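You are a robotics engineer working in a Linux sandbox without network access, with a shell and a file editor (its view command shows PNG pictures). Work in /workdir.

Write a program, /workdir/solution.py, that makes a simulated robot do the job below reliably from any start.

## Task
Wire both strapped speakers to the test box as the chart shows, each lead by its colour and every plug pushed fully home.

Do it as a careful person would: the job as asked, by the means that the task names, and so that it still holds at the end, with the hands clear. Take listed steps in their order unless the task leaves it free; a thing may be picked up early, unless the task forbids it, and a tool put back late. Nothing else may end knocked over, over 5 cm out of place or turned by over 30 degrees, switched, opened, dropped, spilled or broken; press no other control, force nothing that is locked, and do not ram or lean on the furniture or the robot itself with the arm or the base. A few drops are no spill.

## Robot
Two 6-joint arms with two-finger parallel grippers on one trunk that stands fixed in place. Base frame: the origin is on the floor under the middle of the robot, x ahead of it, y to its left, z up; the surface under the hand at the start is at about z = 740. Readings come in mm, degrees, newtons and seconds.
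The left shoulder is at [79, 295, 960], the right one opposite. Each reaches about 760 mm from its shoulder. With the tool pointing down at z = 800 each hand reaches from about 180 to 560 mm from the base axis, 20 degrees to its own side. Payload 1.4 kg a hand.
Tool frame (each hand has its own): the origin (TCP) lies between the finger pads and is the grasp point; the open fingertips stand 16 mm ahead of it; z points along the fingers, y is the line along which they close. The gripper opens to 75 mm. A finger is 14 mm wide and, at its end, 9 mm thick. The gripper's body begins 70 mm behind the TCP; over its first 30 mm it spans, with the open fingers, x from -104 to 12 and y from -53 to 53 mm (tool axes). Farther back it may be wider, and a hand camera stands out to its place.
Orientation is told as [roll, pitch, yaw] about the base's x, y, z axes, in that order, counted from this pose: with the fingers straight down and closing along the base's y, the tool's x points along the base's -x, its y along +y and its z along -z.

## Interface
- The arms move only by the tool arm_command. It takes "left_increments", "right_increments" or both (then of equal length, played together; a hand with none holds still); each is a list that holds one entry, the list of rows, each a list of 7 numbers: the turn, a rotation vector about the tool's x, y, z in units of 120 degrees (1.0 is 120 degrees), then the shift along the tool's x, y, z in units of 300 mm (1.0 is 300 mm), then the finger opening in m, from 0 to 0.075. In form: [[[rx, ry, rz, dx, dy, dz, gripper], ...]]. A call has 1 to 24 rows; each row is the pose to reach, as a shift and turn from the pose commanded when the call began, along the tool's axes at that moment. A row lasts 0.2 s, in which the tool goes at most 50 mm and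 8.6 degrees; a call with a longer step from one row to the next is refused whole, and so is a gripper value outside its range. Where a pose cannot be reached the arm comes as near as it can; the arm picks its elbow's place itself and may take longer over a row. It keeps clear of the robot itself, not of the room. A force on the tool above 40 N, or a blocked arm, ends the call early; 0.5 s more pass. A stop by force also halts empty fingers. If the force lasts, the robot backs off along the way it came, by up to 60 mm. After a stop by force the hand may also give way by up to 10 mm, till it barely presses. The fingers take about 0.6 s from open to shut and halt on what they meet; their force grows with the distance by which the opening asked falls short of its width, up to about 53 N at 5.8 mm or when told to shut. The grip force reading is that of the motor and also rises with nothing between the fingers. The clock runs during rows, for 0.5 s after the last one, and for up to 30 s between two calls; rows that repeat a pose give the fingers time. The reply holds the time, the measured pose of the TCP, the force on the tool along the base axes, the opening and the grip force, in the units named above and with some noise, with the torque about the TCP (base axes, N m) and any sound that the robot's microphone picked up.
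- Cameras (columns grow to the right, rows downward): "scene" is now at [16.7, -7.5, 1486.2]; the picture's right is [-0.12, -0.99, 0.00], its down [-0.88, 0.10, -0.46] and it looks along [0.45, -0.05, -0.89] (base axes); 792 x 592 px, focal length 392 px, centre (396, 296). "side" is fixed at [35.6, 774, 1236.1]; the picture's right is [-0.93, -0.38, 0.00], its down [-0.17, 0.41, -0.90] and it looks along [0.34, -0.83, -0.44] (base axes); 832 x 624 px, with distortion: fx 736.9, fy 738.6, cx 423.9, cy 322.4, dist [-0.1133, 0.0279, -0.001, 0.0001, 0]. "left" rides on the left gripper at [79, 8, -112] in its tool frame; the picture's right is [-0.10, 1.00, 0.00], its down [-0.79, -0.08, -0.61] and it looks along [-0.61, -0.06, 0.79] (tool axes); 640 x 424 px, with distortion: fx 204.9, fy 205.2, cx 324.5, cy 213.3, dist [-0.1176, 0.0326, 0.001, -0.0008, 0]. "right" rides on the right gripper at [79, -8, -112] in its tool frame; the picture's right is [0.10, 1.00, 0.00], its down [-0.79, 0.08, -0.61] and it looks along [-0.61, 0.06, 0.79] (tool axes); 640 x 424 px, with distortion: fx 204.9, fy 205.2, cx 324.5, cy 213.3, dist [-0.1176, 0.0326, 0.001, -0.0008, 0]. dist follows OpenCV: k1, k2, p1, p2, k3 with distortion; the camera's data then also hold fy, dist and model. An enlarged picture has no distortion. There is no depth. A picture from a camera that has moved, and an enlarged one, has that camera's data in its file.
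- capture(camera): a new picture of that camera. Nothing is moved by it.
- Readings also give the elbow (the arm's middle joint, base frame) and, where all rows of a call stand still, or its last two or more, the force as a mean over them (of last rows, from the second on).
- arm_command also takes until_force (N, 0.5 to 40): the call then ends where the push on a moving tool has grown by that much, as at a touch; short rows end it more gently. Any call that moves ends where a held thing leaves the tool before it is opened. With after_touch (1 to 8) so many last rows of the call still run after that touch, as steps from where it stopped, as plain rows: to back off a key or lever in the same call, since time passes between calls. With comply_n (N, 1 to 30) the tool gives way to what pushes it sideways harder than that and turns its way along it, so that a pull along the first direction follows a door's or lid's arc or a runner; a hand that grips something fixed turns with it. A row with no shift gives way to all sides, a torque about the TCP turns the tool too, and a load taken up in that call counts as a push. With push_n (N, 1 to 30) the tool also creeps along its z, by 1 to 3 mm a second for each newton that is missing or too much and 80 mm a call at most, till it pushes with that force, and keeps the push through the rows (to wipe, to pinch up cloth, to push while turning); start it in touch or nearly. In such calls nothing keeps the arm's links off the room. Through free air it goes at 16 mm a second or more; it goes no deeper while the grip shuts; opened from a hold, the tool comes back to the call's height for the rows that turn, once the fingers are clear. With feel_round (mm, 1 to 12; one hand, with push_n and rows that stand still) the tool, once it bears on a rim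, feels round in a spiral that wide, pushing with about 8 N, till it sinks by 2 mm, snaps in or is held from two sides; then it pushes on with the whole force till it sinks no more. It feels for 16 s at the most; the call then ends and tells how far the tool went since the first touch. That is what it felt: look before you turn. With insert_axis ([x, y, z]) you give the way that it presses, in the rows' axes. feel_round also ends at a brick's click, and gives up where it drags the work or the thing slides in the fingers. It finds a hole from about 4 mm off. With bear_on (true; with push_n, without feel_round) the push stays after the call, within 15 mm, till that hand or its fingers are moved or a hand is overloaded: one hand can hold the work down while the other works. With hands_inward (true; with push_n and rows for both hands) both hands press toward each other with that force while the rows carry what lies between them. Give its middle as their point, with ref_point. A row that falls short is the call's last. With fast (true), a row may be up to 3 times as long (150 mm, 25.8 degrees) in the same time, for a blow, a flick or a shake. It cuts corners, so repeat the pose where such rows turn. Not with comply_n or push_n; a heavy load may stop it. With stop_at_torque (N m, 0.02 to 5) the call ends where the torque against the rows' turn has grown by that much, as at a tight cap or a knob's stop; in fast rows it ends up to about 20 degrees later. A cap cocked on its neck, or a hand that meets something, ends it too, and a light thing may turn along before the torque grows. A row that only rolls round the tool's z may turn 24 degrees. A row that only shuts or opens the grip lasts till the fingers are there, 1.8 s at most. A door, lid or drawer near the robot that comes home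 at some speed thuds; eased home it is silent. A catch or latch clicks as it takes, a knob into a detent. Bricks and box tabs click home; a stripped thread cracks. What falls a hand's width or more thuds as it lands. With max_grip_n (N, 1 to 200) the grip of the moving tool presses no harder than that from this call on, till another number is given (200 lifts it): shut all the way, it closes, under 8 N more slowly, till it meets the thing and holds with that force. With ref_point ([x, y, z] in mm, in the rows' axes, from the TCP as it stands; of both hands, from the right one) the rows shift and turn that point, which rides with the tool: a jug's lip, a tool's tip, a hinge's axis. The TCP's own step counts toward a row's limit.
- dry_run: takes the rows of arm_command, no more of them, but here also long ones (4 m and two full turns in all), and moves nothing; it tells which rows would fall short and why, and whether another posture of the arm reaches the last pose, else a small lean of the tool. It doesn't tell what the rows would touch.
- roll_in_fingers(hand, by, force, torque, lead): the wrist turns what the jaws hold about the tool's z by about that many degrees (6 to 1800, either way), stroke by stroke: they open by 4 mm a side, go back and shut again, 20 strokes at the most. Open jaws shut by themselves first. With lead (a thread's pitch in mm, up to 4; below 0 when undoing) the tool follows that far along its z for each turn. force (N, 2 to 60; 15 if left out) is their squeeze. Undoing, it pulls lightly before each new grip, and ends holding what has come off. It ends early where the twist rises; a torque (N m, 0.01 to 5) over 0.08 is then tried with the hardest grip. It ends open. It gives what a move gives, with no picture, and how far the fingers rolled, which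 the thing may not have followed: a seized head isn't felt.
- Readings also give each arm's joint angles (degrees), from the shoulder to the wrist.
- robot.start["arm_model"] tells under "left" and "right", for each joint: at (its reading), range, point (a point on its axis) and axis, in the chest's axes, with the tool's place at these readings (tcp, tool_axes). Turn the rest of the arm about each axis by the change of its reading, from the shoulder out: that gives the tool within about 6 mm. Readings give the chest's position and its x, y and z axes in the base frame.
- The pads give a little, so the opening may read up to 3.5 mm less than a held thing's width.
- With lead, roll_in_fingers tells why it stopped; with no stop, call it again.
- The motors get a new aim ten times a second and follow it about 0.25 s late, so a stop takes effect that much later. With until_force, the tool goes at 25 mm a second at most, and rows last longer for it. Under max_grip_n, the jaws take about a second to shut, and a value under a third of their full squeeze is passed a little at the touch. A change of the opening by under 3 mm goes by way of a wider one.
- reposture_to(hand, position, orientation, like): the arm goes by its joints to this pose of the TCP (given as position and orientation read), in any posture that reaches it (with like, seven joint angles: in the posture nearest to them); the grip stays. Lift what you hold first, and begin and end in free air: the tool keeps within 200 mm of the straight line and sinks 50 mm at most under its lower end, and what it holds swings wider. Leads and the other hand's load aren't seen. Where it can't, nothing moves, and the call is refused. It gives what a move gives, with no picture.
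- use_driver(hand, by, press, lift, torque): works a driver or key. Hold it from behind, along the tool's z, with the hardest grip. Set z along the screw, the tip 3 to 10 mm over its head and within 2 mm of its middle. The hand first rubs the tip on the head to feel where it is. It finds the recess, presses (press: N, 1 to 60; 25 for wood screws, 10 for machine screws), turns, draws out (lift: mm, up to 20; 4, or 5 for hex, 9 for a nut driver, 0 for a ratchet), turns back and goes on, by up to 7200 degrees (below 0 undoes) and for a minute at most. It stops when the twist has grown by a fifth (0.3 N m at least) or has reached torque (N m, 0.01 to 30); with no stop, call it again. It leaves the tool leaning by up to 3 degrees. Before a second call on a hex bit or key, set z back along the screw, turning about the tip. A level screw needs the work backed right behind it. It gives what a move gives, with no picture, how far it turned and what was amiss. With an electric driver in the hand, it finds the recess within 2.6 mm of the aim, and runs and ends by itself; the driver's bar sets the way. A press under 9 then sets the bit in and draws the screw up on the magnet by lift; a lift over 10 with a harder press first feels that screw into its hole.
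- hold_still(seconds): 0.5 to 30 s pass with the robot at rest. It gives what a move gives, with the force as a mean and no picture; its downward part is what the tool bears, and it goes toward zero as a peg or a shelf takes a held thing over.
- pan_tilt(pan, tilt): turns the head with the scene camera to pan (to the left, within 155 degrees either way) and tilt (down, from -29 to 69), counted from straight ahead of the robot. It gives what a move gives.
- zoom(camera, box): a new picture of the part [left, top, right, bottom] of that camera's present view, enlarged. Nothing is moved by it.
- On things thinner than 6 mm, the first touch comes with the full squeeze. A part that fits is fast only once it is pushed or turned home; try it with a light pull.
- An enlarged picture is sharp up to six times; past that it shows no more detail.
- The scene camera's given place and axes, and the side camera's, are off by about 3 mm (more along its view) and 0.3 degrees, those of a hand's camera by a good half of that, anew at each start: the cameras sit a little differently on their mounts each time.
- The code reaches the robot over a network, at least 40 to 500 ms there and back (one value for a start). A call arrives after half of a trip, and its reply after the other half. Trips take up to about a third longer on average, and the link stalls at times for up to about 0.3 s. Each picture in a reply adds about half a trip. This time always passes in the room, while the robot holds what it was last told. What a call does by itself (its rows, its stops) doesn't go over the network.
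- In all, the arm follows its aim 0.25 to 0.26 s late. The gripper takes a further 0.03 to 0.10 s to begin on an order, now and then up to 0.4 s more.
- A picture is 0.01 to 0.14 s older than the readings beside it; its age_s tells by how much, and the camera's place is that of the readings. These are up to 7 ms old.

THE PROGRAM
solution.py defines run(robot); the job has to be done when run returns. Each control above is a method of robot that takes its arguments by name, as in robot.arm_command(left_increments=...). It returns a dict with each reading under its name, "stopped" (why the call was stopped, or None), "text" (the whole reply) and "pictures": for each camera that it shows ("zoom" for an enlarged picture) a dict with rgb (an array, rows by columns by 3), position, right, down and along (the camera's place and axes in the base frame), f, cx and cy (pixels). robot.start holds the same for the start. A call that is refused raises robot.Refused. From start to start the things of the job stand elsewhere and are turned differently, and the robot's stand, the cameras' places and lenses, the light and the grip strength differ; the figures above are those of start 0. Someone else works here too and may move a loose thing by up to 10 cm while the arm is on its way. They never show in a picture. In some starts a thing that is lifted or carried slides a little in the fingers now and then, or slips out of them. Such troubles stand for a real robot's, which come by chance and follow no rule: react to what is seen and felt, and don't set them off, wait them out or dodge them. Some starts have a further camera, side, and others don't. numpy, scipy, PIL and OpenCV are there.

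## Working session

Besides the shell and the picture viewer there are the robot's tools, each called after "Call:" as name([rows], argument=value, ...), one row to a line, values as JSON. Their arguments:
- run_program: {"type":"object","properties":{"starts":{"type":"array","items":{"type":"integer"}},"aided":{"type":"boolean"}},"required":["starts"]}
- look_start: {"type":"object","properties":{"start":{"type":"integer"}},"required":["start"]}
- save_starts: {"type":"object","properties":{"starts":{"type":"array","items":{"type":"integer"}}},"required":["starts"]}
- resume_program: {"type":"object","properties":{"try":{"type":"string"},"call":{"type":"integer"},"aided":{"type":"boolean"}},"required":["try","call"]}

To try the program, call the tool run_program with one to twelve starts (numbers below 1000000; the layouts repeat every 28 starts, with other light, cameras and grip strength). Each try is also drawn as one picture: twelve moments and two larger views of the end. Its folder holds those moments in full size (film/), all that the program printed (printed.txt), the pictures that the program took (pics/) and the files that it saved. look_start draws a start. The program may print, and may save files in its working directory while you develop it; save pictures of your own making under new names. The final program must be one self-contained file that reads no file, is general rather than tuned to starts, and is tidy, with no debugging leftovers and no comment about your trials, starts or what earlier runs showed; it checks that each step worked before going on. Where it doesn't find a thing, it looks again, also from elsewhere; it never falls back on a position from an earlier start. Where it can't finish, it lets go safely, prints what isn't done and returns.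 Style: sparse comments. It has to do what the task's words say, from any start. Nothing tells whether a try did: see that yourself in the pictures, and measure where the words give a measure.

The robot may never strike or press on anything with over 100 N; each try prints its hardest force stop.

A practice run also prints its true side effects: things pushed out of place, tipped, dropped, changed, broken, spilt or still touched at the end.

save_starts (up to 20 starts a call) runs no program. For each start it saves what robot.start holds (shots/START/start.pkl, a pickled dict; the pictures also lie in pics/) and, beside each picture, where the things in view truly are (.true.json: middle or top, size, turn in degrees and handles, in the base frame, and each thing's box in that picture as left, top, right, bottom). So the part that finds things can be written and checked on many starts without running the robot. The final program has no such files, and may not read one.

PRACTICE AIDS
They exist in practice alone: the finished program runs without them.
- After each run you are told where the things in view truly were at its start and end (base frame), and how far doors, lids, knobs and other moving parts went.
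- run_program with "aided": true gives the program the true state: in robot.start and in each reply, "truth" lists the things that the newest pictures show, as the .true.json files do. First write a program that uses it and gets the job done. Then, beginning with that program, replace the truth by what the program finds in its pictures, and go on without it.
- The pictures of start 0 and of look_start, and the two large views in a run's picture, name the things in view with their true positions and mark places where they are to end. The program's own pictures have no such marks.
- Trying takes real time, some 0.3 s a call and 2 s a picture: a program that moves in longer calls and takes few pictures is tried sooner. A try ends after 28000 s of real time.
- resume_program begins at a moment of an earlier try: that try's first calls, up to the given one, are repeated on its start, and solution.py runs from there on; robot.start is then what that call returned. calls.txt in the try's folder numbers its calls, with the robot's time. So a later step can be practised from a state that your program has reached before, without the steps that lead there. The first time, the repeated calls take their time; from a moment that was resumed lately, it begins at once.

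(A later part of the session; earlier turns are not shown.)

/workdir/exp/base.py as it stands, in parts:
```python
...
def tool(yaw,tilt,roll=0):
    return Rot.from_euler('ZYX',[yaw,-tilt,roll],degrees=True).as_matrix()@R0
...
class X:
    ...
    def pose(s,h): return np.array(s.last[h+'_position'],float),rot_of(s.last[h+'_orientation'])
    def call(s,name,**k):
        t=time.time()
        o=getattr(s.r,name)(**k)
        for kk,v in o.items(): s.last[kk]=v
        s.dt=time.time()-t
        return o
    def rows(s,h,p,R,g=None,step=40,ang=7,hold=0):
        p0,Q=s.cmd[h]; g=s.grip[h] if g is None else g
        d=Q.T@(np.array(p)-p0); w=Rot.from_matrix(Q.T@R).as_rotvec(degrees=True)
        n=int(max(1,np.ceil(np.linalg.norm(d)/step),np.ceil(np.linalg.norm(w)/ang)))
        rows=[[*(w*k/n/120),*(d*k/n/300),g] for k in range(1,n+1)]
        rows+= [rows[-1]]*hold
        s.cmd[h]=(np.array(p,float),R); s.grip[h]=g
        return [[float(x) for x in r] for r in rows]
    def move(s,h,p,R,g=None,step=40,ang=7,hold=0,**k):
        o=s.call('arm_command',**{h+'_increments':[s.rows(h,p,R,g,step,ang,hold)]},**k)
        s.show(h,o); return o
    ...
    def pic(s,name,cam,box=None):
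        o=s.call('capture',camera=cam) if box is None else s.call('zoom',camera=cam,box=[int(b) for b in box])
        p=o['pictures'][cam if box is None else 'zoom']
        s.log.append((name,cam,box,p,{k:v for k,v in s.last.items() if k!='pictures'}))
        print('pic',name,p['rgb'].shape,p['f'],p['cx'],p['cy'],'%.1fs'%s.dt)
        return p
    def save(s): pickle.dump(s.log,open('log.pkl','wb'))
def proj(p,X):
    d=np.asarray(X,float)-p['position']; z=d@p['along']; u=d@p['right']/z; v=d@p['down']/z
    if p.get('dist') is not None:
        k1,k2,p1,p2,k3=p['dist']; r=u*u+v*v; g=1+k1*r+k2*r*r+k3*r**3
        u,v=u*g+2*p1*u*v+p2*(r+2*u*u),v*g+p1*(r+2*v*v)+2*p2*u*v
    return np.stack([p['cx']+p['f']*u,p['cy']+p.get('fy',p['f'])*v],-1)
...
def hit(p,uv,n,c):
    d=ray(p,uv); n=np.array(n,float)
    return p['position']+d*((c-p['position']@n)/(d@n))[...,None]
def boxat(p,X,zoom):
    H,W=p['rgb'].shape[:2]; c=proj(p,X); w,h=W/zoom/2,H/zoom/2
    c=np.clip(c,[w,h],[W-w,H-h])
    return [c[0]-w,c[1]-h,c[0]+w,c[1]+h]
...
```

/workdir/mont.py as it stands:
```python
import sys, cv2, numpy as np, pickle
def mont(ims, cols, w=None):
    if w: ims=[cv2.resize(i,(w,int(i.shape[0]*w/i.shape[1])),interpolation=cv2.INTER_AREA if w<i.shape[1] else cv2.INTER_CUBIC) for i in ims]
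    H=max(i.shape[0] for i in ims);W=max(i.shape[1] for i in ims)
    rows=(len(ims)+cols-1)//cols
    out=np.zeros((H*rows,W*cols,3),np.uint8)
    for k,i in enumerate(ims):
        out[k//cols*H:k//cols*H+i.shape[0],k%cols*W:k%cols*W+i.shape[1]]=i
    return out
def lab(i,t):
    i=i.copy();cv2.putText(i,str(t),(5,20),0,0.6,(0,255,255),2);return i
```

Call:
run_program(starts=[0])

```text
start 0: the program ran to its end; ended at 74 s after 53 calls; force stops 0; side effects: none; picture: runs/005_start0/film.png
truly, at the start (base frame, mm): green audio lead middle [266.0, -272.0, 743.0]; green audio plug middle [247.0, -99.0, 747.0], turned -56.0 degrees; green audio plug middle [291.0, -100.0, 747.0], turned -56.0 degrees; blue audio lead middle [297.0, 210.0, 744.0]; blue audio plug middle [386.0, 65.0, 747.0], turned -49.0 degrees; blue audio plug middle [427.0, 89.0, 747.0], turned 110.0 degrees; red power lead middle [336.0, 157.0, 744.0]; red power plug middle [248.0, 9.0, 747.0], turned -59.0 degrees; red power plug middle [291.0, -7.0, 747.0], turned 173.0 degrees; yellow power lead middle [435.0, -183.0, 743.0]; yellow power plug middle [393.0, -16.0, 747.0], turned 111.0 degrees; yellow power plug middle [437.0, -11.0, 747.0], turned 142.0 degrees
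truly, at the end (base frame, mm): green audio lead middle [266.0, -272.0, 743.0]; green audio plug middle [247.0, -99.0, 747.0], turned -56.0 degrees; green audio plug middle [291.0, -100.0, 747.0], turned -56.0 degrees; blue audio lead middle [297.0, 210.0, 744.0]; blue audio plug middle [386.0, 65.0, 747.0], turned -49.0 degrees; blue audio plug middle [427.0, 89.0, 747.0], turned 110.0 degrees; red power lead middle [336.0, 157.0, 744.0]; red power plug middle [248.0, 9.0, 747.0], turned -59.0 degrees; red power plug middle [291.0, -7.0, 747.0], turned 173.0 degrees; yellow power lead middle [435.0, -183.0, 743.0]; yellow power plug middle [393.0, -16.0, 747.0], turned 111.0 degrees; yellow power plug middle [437.0, -11.0, 747.0], turned 142.0 degrees; wiring chart middle [764.0, -13.0, 873.0], turned -90.0 degrees
[-0.32 -1.28  0.98 -0.9  -0.42 -0.52] F [3.4, -4.7, -0.2]
[0, -2, 0] t 44.7 e [ -2.8   6.4 -10. ] re [ 1.2  1.1 -0.1] dq [-0.2  -0.96  0.43 -0.59 -0.31 -0.31] F [4.9, -4.2, -1.0]
[0, -2, 0] t 45.7 e [ -2.8   6.3 -10.2] re [ 1.2  1.1 -0.1] dq [-0.02 -0.68 -0.1  -0.29 -0.23 -0.14] F [-4.0, 3.4, -3.2]
[0, -2, 0] t 46.7 e [ -3.3   5.4 -10.2] re [ 1.2  1.1 -0.2] dq [ 0.05 -0.39 -0.59 -0.03 -0.15  0.02] F [-3.3, 2.8, -2.5]
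[0, -2, 0] t 47.8 e [-0.7  1.9 -5.5] re [ 0.7  0.5 -0.2] dq [ 0.12 -0.13 -0.17  0.11 -0.09  0.12] F [-4.5, 5.1, -1.3]
[0, -2, 0] t 48.8 e [-0.4  1.3 -4.3] re [ 0.6  0.4 -0.3] dq [ 0.28  0.23 -0.55  0.33  0.01  0.32] F [-4.5, 5.4, -0.8]
[2, 0, 0] t 49.8 e [ 2.1  0.2 -1. ] re [ 0.3  0.1 -0.3] dq [ 0.22  0.48 -0.32  0.21 -0.03  0.23] F [-7.9, 7.6, -2.2]
[2, 0, 0] t 50.9 e [ 3.5 -0.7  1.1] re [ 0.2 -0.1 -0.2] dq [ 0.08  0.75 -0.38  0.17 -0.13  0.02] F [-4.4, 4.1, -0.8]
[2, 0, 0] t 51.9 e [ 5.6 -1.   0.5] re [ 0.2 -0.1 -0.2] dq [ 0.06  0.66 -0.36  0.24 -0.14 -0.  ] F [-9.9, 9.1, -0.9]
[2, 0, 0] t 52.9 e [ 6.8 -1.6  1.2] re [ 0.1 -0.2 -0.1] dq [-0.06  0.84 -0.54  0.31 -0.22 -0.16] F [-6.6, 5.7, -1.1]
[2, 0, 0] t 54.0 e [ 8.5 -2.3  1.2] re [ 0.1 -0.2 -0. ] dq [-0.16  0.76 -0.4   0.19 -0.31 -0.34] F [-8.5, 6.6, -1.9]
[-2, 0, 0] t 55.0 e [ 8.1 -2.9  1.2] re [ 0.1 -0.2 -0.1] dq [-0.09  0.4   0.2   0.01 -0.23 -0.18] F [-1.5, 1.4, 0.4]
[-2, 0, 0] t 56.0 e [ 7.9 -3.   1.2] re [ 0.1 -0.2 -0.1] dq [ 0.04  0.06  0.77 -0.17 -0.17 -0.05] F [1.6, -1.5, 1.1]
[-2, 0, 0] t 57.0 e [ 5.3 -2.4 -1.4] re [ 0.3  0.2 -0.3] dq [ 0.09 -0.23  0.83 -0.35 -0.03  0.08] F [3.7, -2.8, 1.2]
[-2, 0, 0] t 58.1 e [ 3.5 -1.6 -3.8] re [ 0.6  0.5 -0.3] dq [ 0.18 -0.6   1.01 -0.51  0.02  0.19] F [3.6, -2.7, 0.1]
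[-2, 0, 0] t 59.1 e [ 1.   0.1 -6.9] re [ 1.   0.9 -0.3] dq [ 0.28 -0.9   0.96 -0.68  0.01  0.34] F [4.7, -3.2, 1.1]
first t 60.4 e [ 1.2 -0.9 -5.1] re [0.5 0.6 0.2] dq [-0.04 -1.32  1.05 -0.58 -0.16 -0.24] F [8.1, -7.1, -2.6]
dither t 63.8 e [-1.2  2.3 -4.3] re [0.5 0.4 0. ] dq [ 0.09 -0.38 -0.32  0.13 -0.11  0.13] F [-0.1, 0.7, -2.0]
first t 65.0 e [-0.8  1.3  3.3] re [-0.5 -0.2 -0.2] dq [ 0.17  0.99 -1.02  0.59  0.42  0.26] F [-10.1, 10.7, -1.4]
dither t 68.4 e [ 0.8 -0.2 -0.7] re [-0.2 -0.2  0. ] dq [ 0.06  0.04 -0.33  0.59  0.07 -0.  ] F [2.2, -2.2, 0.8]
first t 70.5 e [-0.7 -1.4 -3. ] re [0.4 0.6 0.5] dq [-0.49 -0.85  0.55 -0.55 -0.68 -0.73] F [6.2, -3.8, -2.4]
dither t 73.9 e [-1.4  0.8 -1.3] re [ 0.2  0.2 -0.1] dq [ 0.02 -0.04 -0.24  0.07 -0.01  0.14] F [-1.6, 1.2, -0.1]
```

```bash
cd /workdir; head -n 48 $(ls -d runs/*|tail -1)/printed.txt
```

```text
first t 5.0 e [0.9 0.4 7.6] re [-0.7 -0.2 -0.1] dq [ 0.33  1.08  0.12 -0.55  0.63  0.16] F [-1.5, 3.4, 2.9]
hold t 7.8 e [0.6 0.3 7.4] re [-0.7 -0.1 -0.1] dq [ 0.31  1.05  0.16 -0.65  0.67  0.12] F [0.4, 1.4, 2.0]
hold t 10.7 e [0.4 0.3 7.2] re [-0.7 -0.1 -0.1] dq [ 0.26  1.02  0.17 -0.7   0.56  0.06] F [-0.2, 1.0, 3.0]
it t 11.7 e [ 0.4  0.1 -0.6] re [-0.2  0.1 -0.2] dq [ 0.43  1.02  0.02 -0.41  0.95  0.24] F [0.7, 0.6, 2.4]
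it t 12.7 e [ 0.2 -0.1 -0.4] re [ 0.2 -0.1 -0.1] dq [ 0.37  0.94  0.02 -0.3   0.79  0.37] F [0.8, 0.0, 2.7]
it t 13.8 e [ 0.1 -0.1 -0.7] re [ 0.1 -0.1  0.2] dq [ 0.3   0.81  0.   -0.18  0.57  0.22] F [-1.6, 3.1, 0.9]
it t 14.8 e [ 0.1 -0.1 -0.6] re [ 0.1 -0.1  0.2] dq [ 0.22  0.7  -0.01 -0.09  0.35  0.07] F [0.0, 0.7, 1.2]
it t 15.8 e [ 0.1 -0.1 -0.7] re [ 0.1 -0.1  0.2] dq [ 0.15  0.59 -0.03  0.03  0.13 -0.08] F [-0.9, 1.7, 1.2]
first t 17.4 e [0.7 2.1 3.5] re [-0.4 -0.2 -0.4] dq [ 0.36  0.85 -0.75  0.54  0.52  0.6 ] F [-10.2, 8.9, -2.3]
hold t 20.2 e [1.1 1.4 3.9] re [-0.5 -0.3 -0.4] dq [ 0.33  0.81 -0.64  0.6   0.53  0.63] F [-4.8, 5.8, -0.4]
hold t 23.0 e [1.1 1.2 4. ] re [-0.5 -0.3 -0.4] dq [ 0.31  0.79 -0.58  0.55  0.53  0.61] F [-6.1, 6.4, -1.0]
it t 24.0 e [-0.4  1.8 -0.8] re [ 0.2 -0.1  0.3] dq [ 0.35  1.01 -1.15  0.82  0.22  0.46] F [-10.9, 9.7, -2.4]
it t 25.1 e [ 0.5 -0.1  0.7] re [ 0.  -0.2  0.3] dq [ 0.3   1.   -1.03  0.77 -0.06  0.19] F [-3.7, 4.2, -1.0]
it t 26.1 e [-0.1 -0.5 -0.2] re [-0.1  0.1  0. ] dq [ 0.29  0.9  -0.87  0.64  0.03  0.07] F [-5.1, 5.1, -0.5]
it t 27.1 e [-0.1 -0.7 -0.1] re [-0.   0.1  0.1] dq [ 0.23  0.7  -0.5   0.33  0.01 -0.11] F [-4.7, 4.1, -0.4]
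it t 28.2 e [ 0.1 -0.5 -0.2] re [-0.   0.1  0.1] dq [ 0.2   0.5  -0.18  0.07  0.01 -0.26] F [-5.2, 4.6, -0.4]
[0, 0, -2] t 29.2 e [ 0.  -0.7 -0.2] re [-0.   0.1  0.1] dq [ 0.18  0.6   0.11 -0.33 -0.   -0.29] F [-2.3, 1.4, 0.7]
[0, 0, -2] t 30.2 e [ 0.  -0.7 -0.3] re [-0.   0.1  0.1] dq [ 0.18  0.72  0.36 -0.69 -0.   -0.29] F [-1.9, 1.6, 1.7]
[0, 0, -2] t 31.3 e [ 0.1 -1.3 -0.8] re [-0.1 -0.   0. ] dq [ 0.13  0.82  0.49 -0.8   0.   -0.27] F [-0.5, 0.8, 1.6]
[0, 0, -2] t 32.3 e [ 1.2 -1.6 -1.2] re [-0.2 -0.2  0.1] dq [ 0.18  0.88  0.68 -0.8  -0.02 -0.31] F [1.0, 0.5, 3.0]
[0, 0, -2] t 33.3 e [ 1.3 -2.  -2.8] re [-0.2 -0.1  0.1] dq [ 0.16  0.74  1.06 -1.16 -0.01 -0.29] F [-0.2, 0.0, 2.2]
[0, 0, 2] t 34.4 e [ 1.2 -2.  -2.7] re [-0.2 -0.1  0.1] dq [ 0.15  0.64  0.79 -0.78 -0.01 -0.3 ] F [-0.5, 0.8, 1.7]
[0, 0, 2] t 35.4 e [ 1.2 -2.  -2.7] re [-0.2 -0.1  0.1] dq [ 0.15  0.52  0.53 -0.4  -0.01 -0.3 ] F [-1.0, 1.6, 0.9]
[0, 0, 2] t 36.4 e [ 1.2 -2.1 -2.6] re [-0.2 -0.1  0.1] dq [ 0.14  0.38  0.31 -0.05 -0.01 -0.31] F [-2.5, 3.4, 0.9]
[0, 0, 2] t 37.5 e [ 0.4 -1.3 -2.9] re [-0.1  0.1  0. ] dq [ 0.18  0.35 -0.1   0.19  0.08 -0.27] F [-3.6, 4.0, -1.7]
[0, 0, 2] t 38.5 e [ 0.  -1.  -2.9] re [0.  0.2 0. ] dq [ 0.18  0.25 -0.36  0.43  0.1  -0.22] F [-1.7, 1.8, -1.3]
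[0, 2, 0] t 39.5 e [ 1.  -0.  -2.9] re [-0.   0.1  0.1] dq [ 0.13 -0.04  0.1   0.3  -0.02 -0.33] F [3.1, -2.9, -0.1]
[0, 2, 0] t 40.5 e [ 1.   0.1 -3.1] re [0.1 0.2 0.1] dq [-0.04 -0.44  0.79 -0.14 -0.08 -0.45] F [1.6, -2.5, 1.3]
[0, 2, 0] t 41.6 e [-0.6  2.6 -5.7] re [0.5 0.5 0. ] dq [-0.16 -0.65  0.67 -0.32 -0.24 -0.49] F [2.7, -4.5, 0.8]
[0, 2, 0] t 42.6 e [-2.   4.6 -7.9] re [ 0.8  0.9 -0. ] dq [-0.27 -0.95  0.83 -0.71 -0.25 -0.51] F [6.2, -5.3, 0.1]
[0, 2, 0] t 43.6 e [ -2.4   6.9 -10. ] re [ 1.2  1.1 -0. ] dq [-0.32 -1.28  0.98 -0.9  -0.42 -0.52] F [3.4, -4.7, -0.2]
[0, -2, 0] t 44.7 e [ -2.8   6.4 -10. ] re [ 1.2  1.1 -0.1] dq [-0.2  -0.96  0.43 -0.59 -0.31 -0.31] F [4.9, -4.2, -1.0]
[0, -2, 0] t 45.7 e [ -2.8   6.3 -10.2] re [ 1.2  1.1 -0.1] dq [-0.02 -0.68 -0.1  -0.29 -0.23 -0.14] F [-4.0, 3.4, -3.2]
[0, -2, 0] t 46.7 e [ -3.3   5.4 -10.2] re [ 1.2  1.1 -0.2] dq [ 0.05 -0.39 -0.59 -0.03 -0.15  0.02] F [-3.3, 2.8, -2.5]
[0, -2, 0] t 47.8 e [-0.7  1.9 -5.5] re [ 0.7  0.5 -0.2] dq [ 0.12 -0.13 -0.17  0.11 -0.09  0.12] F [-4.5, 5.1, -1.3]
[0, -2, 0] t 48.8 e [-0.4  1.3 -4.3] re [ 0.6  0.4 -0.3] dq [ 0.28  0.23 -0.55  0.33  0.01  0.32] F [-4.5, 5.4, -0.8]
[2, 0, 0] t 49.8 e [ 2.1  0.2 -1. ] re [ 0.3  0.1 -0.3] dq [ 0.22  0.48 -0.32  0.21 -0.03  0.23] F [-7.9, 7.6, -2.2]
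[2, 0, 0] t 50.9 e [ 3.5 -0.7  1.1] re [ 0.2 -0.1 -0.2] dq [ 0.08  0.75 -0.38  0.17 -0.13  0.02] F [-4.4, 4.1, -0.8]
[2, 0, 0] t 51.9 e [ 5.6 -1.   0.5] re [ 0.2 -0.1 -0.2] dq [ 0.06  0.66 -0.36  0.24 -0.14 -0.  ] F [-9.9, 9.1, -0.9]
[2, 0, 0] t 52.9 e [ 6.8 -1.6  1.2] re [ 0.1 -0.2 -0.1] dq [-0.06  0.84 -0.54  0.31 -0.22 -0.16] F [-6.6, 5.7, -1.1]
[2, 0, 0] t 54.0 e [ 8.5 -2.3  1.2] re [ 0.1 -0.2 -0. ] dq [-0.16  0.76 -0.4   0.19 -0.31 -0.34] F [-8.5, 6.6, -1.9]
[-2, 0, 0] t 55.0 e [ 8.1 -2.9  1.2] re [ 0.1 -0.2 -0.1] dq [-0.09  0.4   0.2   0.01 -0.23 -0.18] F [-1.5, 1.4, 0.4]
[-2, 0, 0] t 56.0 e [ 7.9 -3.   1.2] re [ 0.1 -0.2 -0.1] dq [ 0.04  0.06  0.77 -0.17 -0.17 -0.05] F [1.6, -1.5, 1.1]
[-2, 0, 0] t 57.0 e [ 5.3 -2.4 -1.4] re [ 0.3  0.2 -0.3] dq [ 0.09 -0.23  0.83 -0.35 -0.03  0.08] F [3.7, -2.8, 1.2]
[-2, 0, 0] t 58.1 e [ 3.5 -1.6 -3.8] re [ 0.6  0.5 -0.3] dq [ 0.18 -0.6   1.01 -0.51  0.02  0.19] F [3.6, -2.7, 0.1]
[-2, 0, 0] t 59.1 e [ 1.   0.1 -6.9] re [ 1.   0.9 -0.3] dq [ 0.28 -0.9   0.96 -0.68  0.01  0.34] F [4.7, -3.2, 1.1]
first t 60.4 e [ 1.2 -0.9 -5.1] re [0.5 0.6 0.2] dq [-0.04 -1.32  1.05 -0.58 -0.16 -0.24] F [8.1, -7.1, -2.6]
dither t 63.8 e [-1.2  2.3 -4.3] re [0.5 0.4 0. ] dq [ 0.09 -0.38 -0.32  0.13 -0.11  0.13] F [-0.1, 0.7, -2.0]
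```

```bash
cd /workdir
cat >> exp/base.py <<'E'
import sys
LOG=open('log.txt','w') if os.path.exists('.link') else sys.stdout
_print=print
def print(*a): _print(*a,file=LOG,flush=True)
def settle(x,h,P,R,n=3,g=None):
    P=np.array(P,float)
    x.move(h,P,R,g)
    for i in range(n):
        p,Q=x.pose(h); c,C=x.cmd[h]
        x.move(h,c+P-p,R@Q.T@C)
E
cat > exp/e4.py <<'E'
def run(robot):
    x=X(robot); h='left'
    try:
        x.call('arm_command',right_increments=[x.rows('right',[250,-450,1020],tool(0,0))[:24]])
        C=np.array([427,89,747.]); yaw=np.degrees(np.arctan2(89-107,427-411)); yaw=-50
        R=tool(yaw,35); a=np.array([np.cos(np.radians(yaw)),np.sin(np.radians(yaw)),0])
        G=np.array([0,0,9.])
        off=np.zeros(3)
        for hz in (70,30):
            settle(x,h,C+off-R@G-3*a+[0,0,hz],R,1,g=0.034)
            f=x.pic('h',h)
            z=x.pic('hz',h,boxat(f,C+off,3))
            T=[t for t in x.last['truth'] if t['name']=='blue audio plug' and np.linalg.norm(np.array(t['centre'])-C)<10][0]
            b=np.array(T['box'],float); off=hit(z,(b[:2]+b[2:])/2,[0,0,1],747)-C; print(T,off)
        P=C+off-R@G-3*a
        for dz in (10,5,0,-3,-6,-9):
            p,Q=x.pose(h); c,Cm=x.cmd[h]
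            x.move(h,np.r_[c[:2],P[2]+dz-4],Cm)
        z=x.pic('touch',h,boxat(f,f['position']+(R@np.array([-79,-8,121.])),5))
        zb=x.log[-1][2]
        x.pic('side','side',boxat(robot.start['pictures']['side'],C,6))
        o=x.move(h,*x.cmd[h],g=0,hold=4); print(o['text'])
        x.pic('grip',h,zb)
        x.pic('side','side',boxat(robot.start['pictures']['side'],C,6))
        x.move(h,x.cmd[h][0]+[0,0,60],x.cmd[h][1])
        x.pic('lift',h,zb)
        settle(x,h,[450,100,790],tool(0,35),2)
        x.pic('front',h); x.pic('frontz',h,zb); print(x.last['truth'])
        x.pic('side','side',boxat(robot.start['pictures']['side'],[450,100,800],4))
        x.pic('side','side')
    finally: x.save()
E
cat exp/base.py exp/e4.py > solution.py
cat > show.py <<'E'
from mont import *
import glob
run=sys.argv[1] if sys.argv[1]!='-' else sorted(glob.glob('runs/*'))[-1]
L=pickle.load(open(run+'/log.pkl','rb'))
sel=eval(sys.argv[2]) if len(sys.argv)>2 else range(len(L))
cols=int(sys.argv[3]) if len(sys.argv)>3 else 3
w=int(sys.argv[4]) if len(sys.argv)>4 else 640
cv2.imwrite('viz/a.png',mont([lab(L[i][3]['rgb'][:,:,::-1],f'{i} {L[i][0]}') for i in sel],cols,w))
E
```

```text
(no output)
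```

Call:
run_program(starts=[0], aided=true)

```text
start 0: the program crashed; ended at 8 s after 5 calls; force stops 0; side effects: none; picture: runs/006_start0/film.png
truly, at the start (base frame, mm): green audio lead middle [266.0, -272.0, 743.0]; green audio plug middle [247.0, -99.0, 747.0], turned -56.0 degrees; green audio plug middle [291.0, -100.0, 747.0], turned -56.0 degrees; blue audio lead middle [297.0, 210.0, 744.0]; blue audio plug middle [386.0, 65.0, 747.0], turned -49.0 degrees; blue audio plug middle [427.0, 89.0, 747.0], turned 110.0 degrees; red power lead middle [336.0, 157.0, 744.0]; red power plug middle [248.0, 9.0, 747.0], turned -59.0 degrees; red power plug middle [291.0, -7.0, 747.0], turned 173.0 degrees; yellow power lead middle [435.0, -183.0, 743.0]; yellow power plug middle [393.0, -16.0, 747.0], turned 111.0 degrees; yellow power plug middle [437.0, -11.0, 747.0], turned 142.0 degrees
truly, at the end (base frame, mm): green audio lead middle [266.0, -272.0, 743.0]; green audio plug middle [247.0, -99.0, 747.0], turned -56.0 degrees; green audio plug middle [291.0, -100.0, 747.0], turned -56.0 degrees; blue audio lead middle [297.0, 210.0, 744.0]; blue audio plug middle [386.0, 65.0, 747.0], turned -49.0 degrees; blue audio plug middle [427.0, 89.0, 747.0], turned 110.0 degrees; red power lead middle [336.0, 157.0, 744.0]; red power plug middle [248.0, 9.0, 747.0], turned -59.0 degrees; red power plug middle [291.0, -7.0, 747.0], turned 173.0 degrees; yellow power lead middle [435.0, -183.0, 743.0]; yellow power plug middle [393.0, -16.0, 747.0], turned 111.0 degrees; yellow power plug middle [437.0, -11.0, 747.0], turned 142.0 degrees; wiring chart middle [764.0, -13.0, 873.0], turned -90.0 degrees
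Traceback (most recent call last):
  File "solution.py", line 112, in run
    b=np.array(T['box'],float); off=hit(z,(b[:2]+b[2:])/2,[0,0,1],747)-C; print(T,off)
               ~^^^^^^^
KeyError: 'box'
```

```bash
cd /workdir; grep -v -e '^pic' -e '^right' -e chest -e elbow $(ls -d runs/*|tail -1)/log.txt | cut -c1-330; python3 show.py - "range(1,13)"
```

```text
left t 5.5 p [424.6  96.3 830.7] err [2.8 1.  6.3] rerr [-0.  -0.6  1. ] F [1.8, 0.8, 4.9] w 34.2 q [26.1, 21.9, 0.0, 118.7, 6.1, 77.4, -19.2] None [] 1.4s
left t 6.5 p [421.3  95.2 824.5] err [2.4 1.  6.5] rerr [-0.1 -0.5  0.9] F [0.0, 0.8, 3.3] w 34.2 q [26.2, 22.7, 0.0, 119.0, 5.7, 76.5, -19.9] None [] 0.8sTraceback (most recent call last):
  File "/workdir/show.py", line 8, in <module>
    cv2.imwrite('viz/a.png',mont([lab(L[i][3]['rgb'][:,:,::-1],f'{i} {L[i][0]}') for i in sel],cols,w))
                                      ~^^^
IndexError: list index out of range
```

View /workdir/viz/a.png

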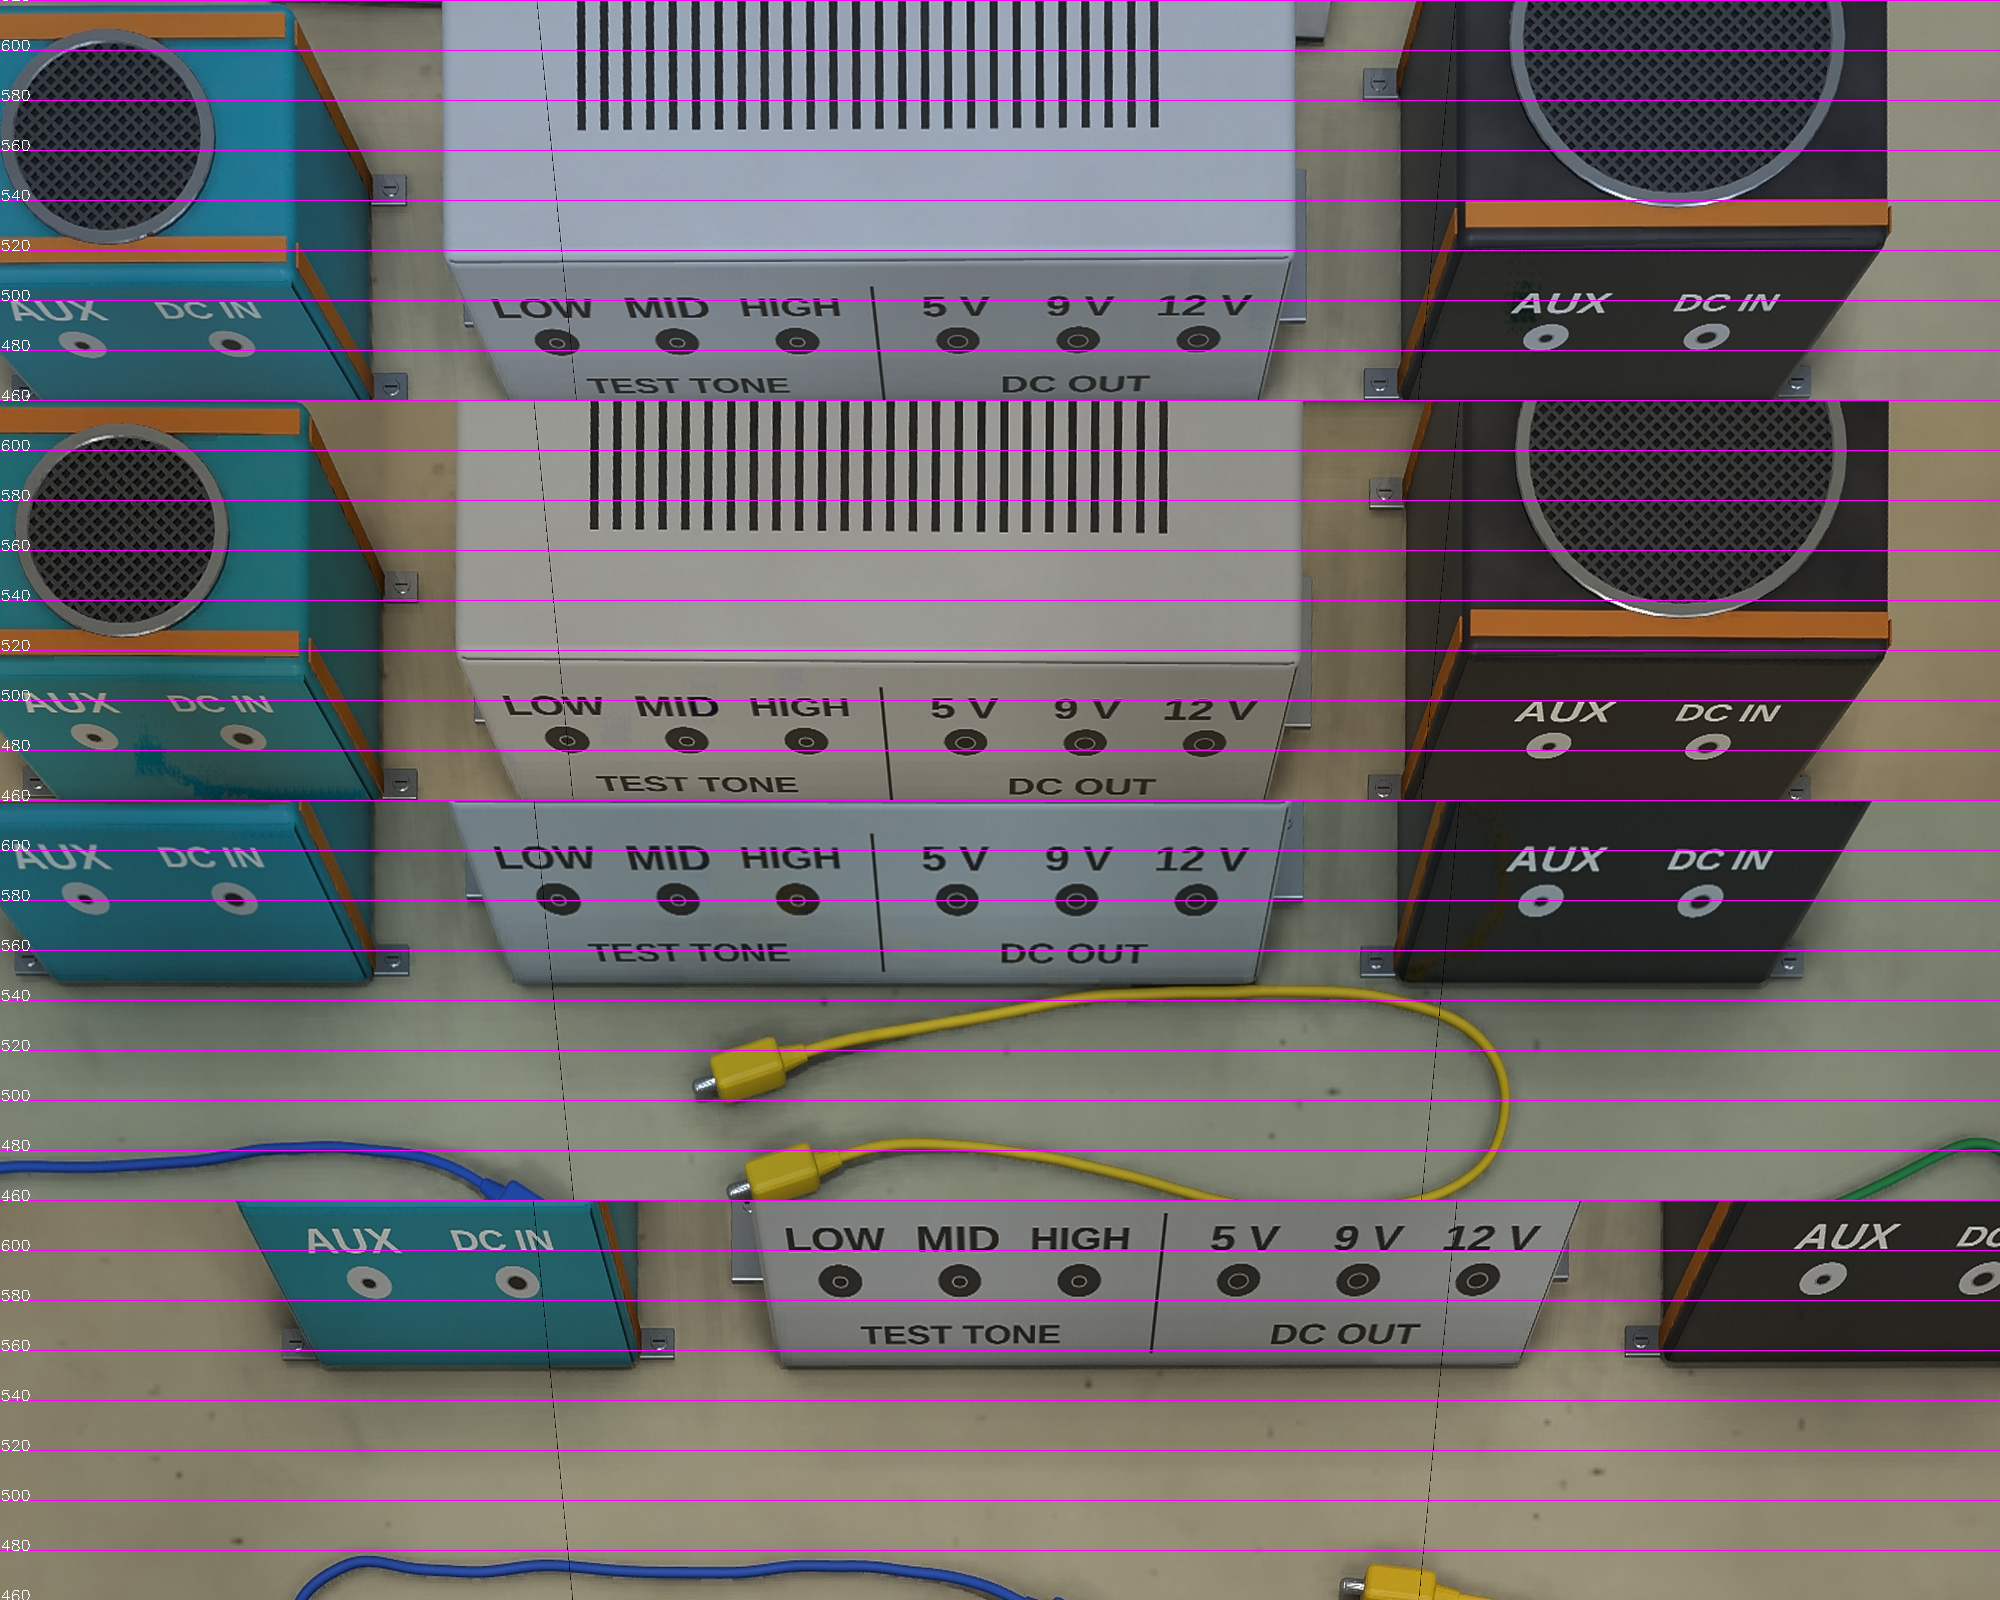

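```bash
cd /workdir; python3 - <<'E'
s=open('exp/e4.py').read()
a=s.index("            T=[t for"); b=s.index("        P=C+off-R@G")
s=s[:a]+"""            im=z['rgb'].astype(float); m=(im[...,2]>1.5*im[...,0]+10).astype(np.uint8)
            m=cv2.morphologyEx(m,cv2.MORPH_OPEN,cv2.getStructuringElement(cv2.MORPH_ELLIPSE,(35,35)))
            n,l,st,ce=cv2.connectedComponentsWithStats(m); ce=ce[1:]
            c=ce[np.argmin(np.linalg.norm(ce-proj(z,C+off),axis=1))]
            off=hit(z,c,[0,0,1],747)-C; print(off)
"""+s[b:]
open('exp/e4.py','w').write(s)
E
cat exp/base.py exp/e4.py > solution.py; sed -i '2a import os\nif os.path.exists("viz/a.png"): os.remove("viz/a.png")' show.py
```

```text
(no output)
```

Call:
run_program(starts=[0], aided=true)

```text
start 0: the program ran to its end; ended at 29 s after 29 calls; force stops 0; side effects: rig blue lead b is still touched; picture: runs/007_start0/film.png
truly, at the start (base frame, mm): green audio lead middle [266.0, -272.0, 743.0]; green audio plug middle [247.0, -99.0, 747.0], turned -56.0 degrees; green audio plug middle [291.0, -100.0, 747.0], turned -56.0 degrees; blue audio lead middle [297.0, 210.0, 744.0]; blue audio plug middle [386.0, 65.0, 747.0], turned -49.0 degrees; blue audio plug middle [427.0, 89.0, 747.0], turned 110.0 degrees; red power lead middle [336.0, 157.0, 744.0]; red power plug middle [248.0, 9.0, 747.0], turned -59.0 degrees; red power plug middle [291.0, -7.0, 747.0], turned 173.0 degrees; yellow power lead middle [435.0, -183.0, 743.0]; yellow power plug middle [393.0, -16.0, 747.0], turned 111.0 degrees; yellow power plug middle [437.0, -11.0, 747.0], turned 142.0 degrees
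truly, at the end (base frame, mm): green audio lead middle [266.0, -272.0, 743.0]; green audio plug middle [247.0, -99.0, 747.0], turned -56.0 degrees; green audio plug middle [291.0, -100.0, 747.0], turned -56.0 degrees; blue audio lead middle [309.0, 203.0, 748.0]; blue audio plug middle [386.0, 63.0, 748.0], turned -50.0 degrees; blue audio plug middle [455.0, 105.0, 778.0], turned -131.0 degrees; red power lead middle [338.0, 155.0, 747.0]; red power plug middle [248.0, 9.0, 747.0], turned -142.0 degrees; red power plug middle [291.0, -7.0, 747.0], turned 160.0 degrees; yellow power lead middle [435.0, -183.0, 743.0]; yellow power plug middle [393.0, -16.0, 747.0], turned 111.0 degrees; yellow power plug middle [437.0, -11.0, 747.0], turned 142.0 degrees; wiring chart middle [764.0, -13.0, 873.0], turned -90.0 degrees
```

```bash
cd /workdir; grep -v -e '^pic' -e '^right' -e chest -e elbow $(ls -d runs/*|tail -1)/log.txt | cut -c1-230; python3 show.py - "range(1,13)"
```

```text
left t 5.5 p [424.6  96.7 830.6] err [2.8 1.4 6.2] rerr [ 0.  -0.6  1.1] F [1.9, 0.7, 4.3] w 34.2 q [26.1, 21.9, 0.0, 118.8, 6.0, 77.4, -19.1] None [] 1.1s
left t 6.5 p [421.3  95.  824. ] err [2.4 1.2 5.9] rerr [-0.  -0.6  0.7] F [0.1, 0.7, 2.9] w 34.2 q [26.2, 22.8, 0.0, 119.1, 5.6, 76.3, -20.2] None [] 0.7s
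[ 0.08012149 -6.57034259  0.        ]
left t 8.5 p [422.8  89.1 789.5] err [1.  0.4 5.1] rerr [-0.4 -0.6 -0.1] F [0.8, 1.2, 2.7] w 34.2 q [26.9, 28.3, 0.0, 121.0, -2.8, 76.9, -19.2] None [] 0.7s
left t 9.6 p [419.9  90.2 782.2] err [-1.   1.9  3. ] rerr [-0.2 -0.2  0. ] F [-3.5, 4.4, 0.3] w 34.2 q [27.1, 29.4, 0.0, 121.0, -2.8, 77.2, -19.0] None [] 0.5s
[-0.12187835 -6.64180354  0.        ]
left t 11.6 p [421.1  88.8 764.9] err [0.2 0.5 4.5] rerr [-0.2 -0.2 -0.1] F [-0.2, 1.1, 3.5] w 34.2 q [27.2, 32.6, 0.0, 121.1, -6.0, 77.1, -19.0] None [] 0.5s
left t 12.6 p [420.9  88.6 760.1] err [0.  0.3 4.7] rerr [-0.2 -0.1 -0.2] F [-0.4, 1.2, 1.7] w 34.2 q [27.2, 33.5, 0.0, 121.1, -6.9, 77.2, -19.0] None [] 0.6s
left t 13.7 p [421.4  88.5 758.7] err [0.5 0.2 8.3] rerr [-0.2 -0.1 -0.1] F [-1.8, 1.8, 6.8] w 34.2 q [27.2, 33.8, 0.0, 121.1, -7.1, 77.2, -19.0] None [] 0.5s
left t 14.7 p [421.4  88.5 758.5] err [ 0.5  0.2 11.1] rerr [-0.2 -0.1 -0.1] F [-3.3, 3.3, 8.2] w 34.2 q [27.2, 33.8, 0.0, 121.1, -7.2, 77.2, -19.0] None [] 0.5s
left t 15.7 p [421.4  88.5 758.2] err [ 0.5  0.2 13.8] rerr [-0.2 -0.1 -0.1] F [-4.2, 3.3, 10.7] w 34.2 q [27.2, 33.8, 0.0, 121.1, -7.2, 77.2, -19.0] None [] 0.6s
left t 16.8 p [421.2  88.2 758.3] err [ 0.3 -0.1 16.9] rerr [-0.2 -0.1 -0.1] F [-5.7, 4.1, 14.2] w 34.2 q [27.2, 33.9, 0.0, 121.1, -7.3, 77.2, -19.0] None [] 0.6s
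left t 19.8 p [423.4  86.  758.1] err [ 2.5 -2.3 16.7] rerr [-1.  -0.5 -0.3] F [-4.6, 2.2, 12.6] w 12.9 q [27.1, 34.2, 0.0, 121.1, -8.4, 76.6, -18.9] None [] 1.5s
time_s: 19.8
left_position: [423.4, 86.0, 758.1]
left_orientation: [-0.5, -35.4, -49.9]
left_ft_force: [-4.6, 2.2, 12.6]
left_mean force: [-4.36, 2.98, 11.74]
left_ft_torque: [0.12, 0.18, -0.03]
left_width: 12.9
left_gripper_force: 52.9
left_joint angles: [27.1, 34.2, 0.0, 121.1, -8.4, 76.6, -18.9]
left joints allow a turn about the tool's z of: [100.0, -140.0]
head pan, tilt: [-6.8, 62.9]
left t 22.0 p [414.5  91.5 791.7] err [-6.4  3.2 -9.7] rerr [-0.1  1.3 -0.2] F [-0.4, 0.5, -4.6] w 12.8 q [27.0, 27.6, 0.0, 120.4, 1.1, 76.5, -19.0] None [] 1.3s
left t 24.9 p [449.4 102.9 791.6] err [-0.6  2.9  1.6] rerr [-0.2 -0.1 -0.4] F [-5.7, 6.2, 1.2] w 12.8 q [30.7, 31.5, 0.0, 114.3, 3.0, 106.7, 25.7] None [] 4.4s
left t 26.1 p [450.   99.4 790.3] err [-0.6  2.3  1.9] rerr [-0.1  0.  -0.4] F [0.7, 1.7, -0.2] w 12.8 q [31.3, 32.3, 0.0, 113.2, 3.8, 107.4, 26.4] None [] 2.0s
left t 27.1 p [450.   99.3 790.3] err [-0.6  1.6  2.2] rerr [ 0.1  0.  -0.3] F [-0.7, 0.6, 1.1] w 12.8 q [31.3, 32.3, 0.0, 113.2, 3.8, 107.5, 26.4] None [] 0.9s
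[{'name': 'green audio lead', 'centre': [266.0, -272.0, 743.0], 'corners': [[291.0, -124.0, 747.0], [247.0, -123.0, 747.0], [249.0, -404.0, 742.0], [281.0, -407.0, 742.0]], 'top_z': 747.0}, {'name': 'green audio plug', 'centre': [
```

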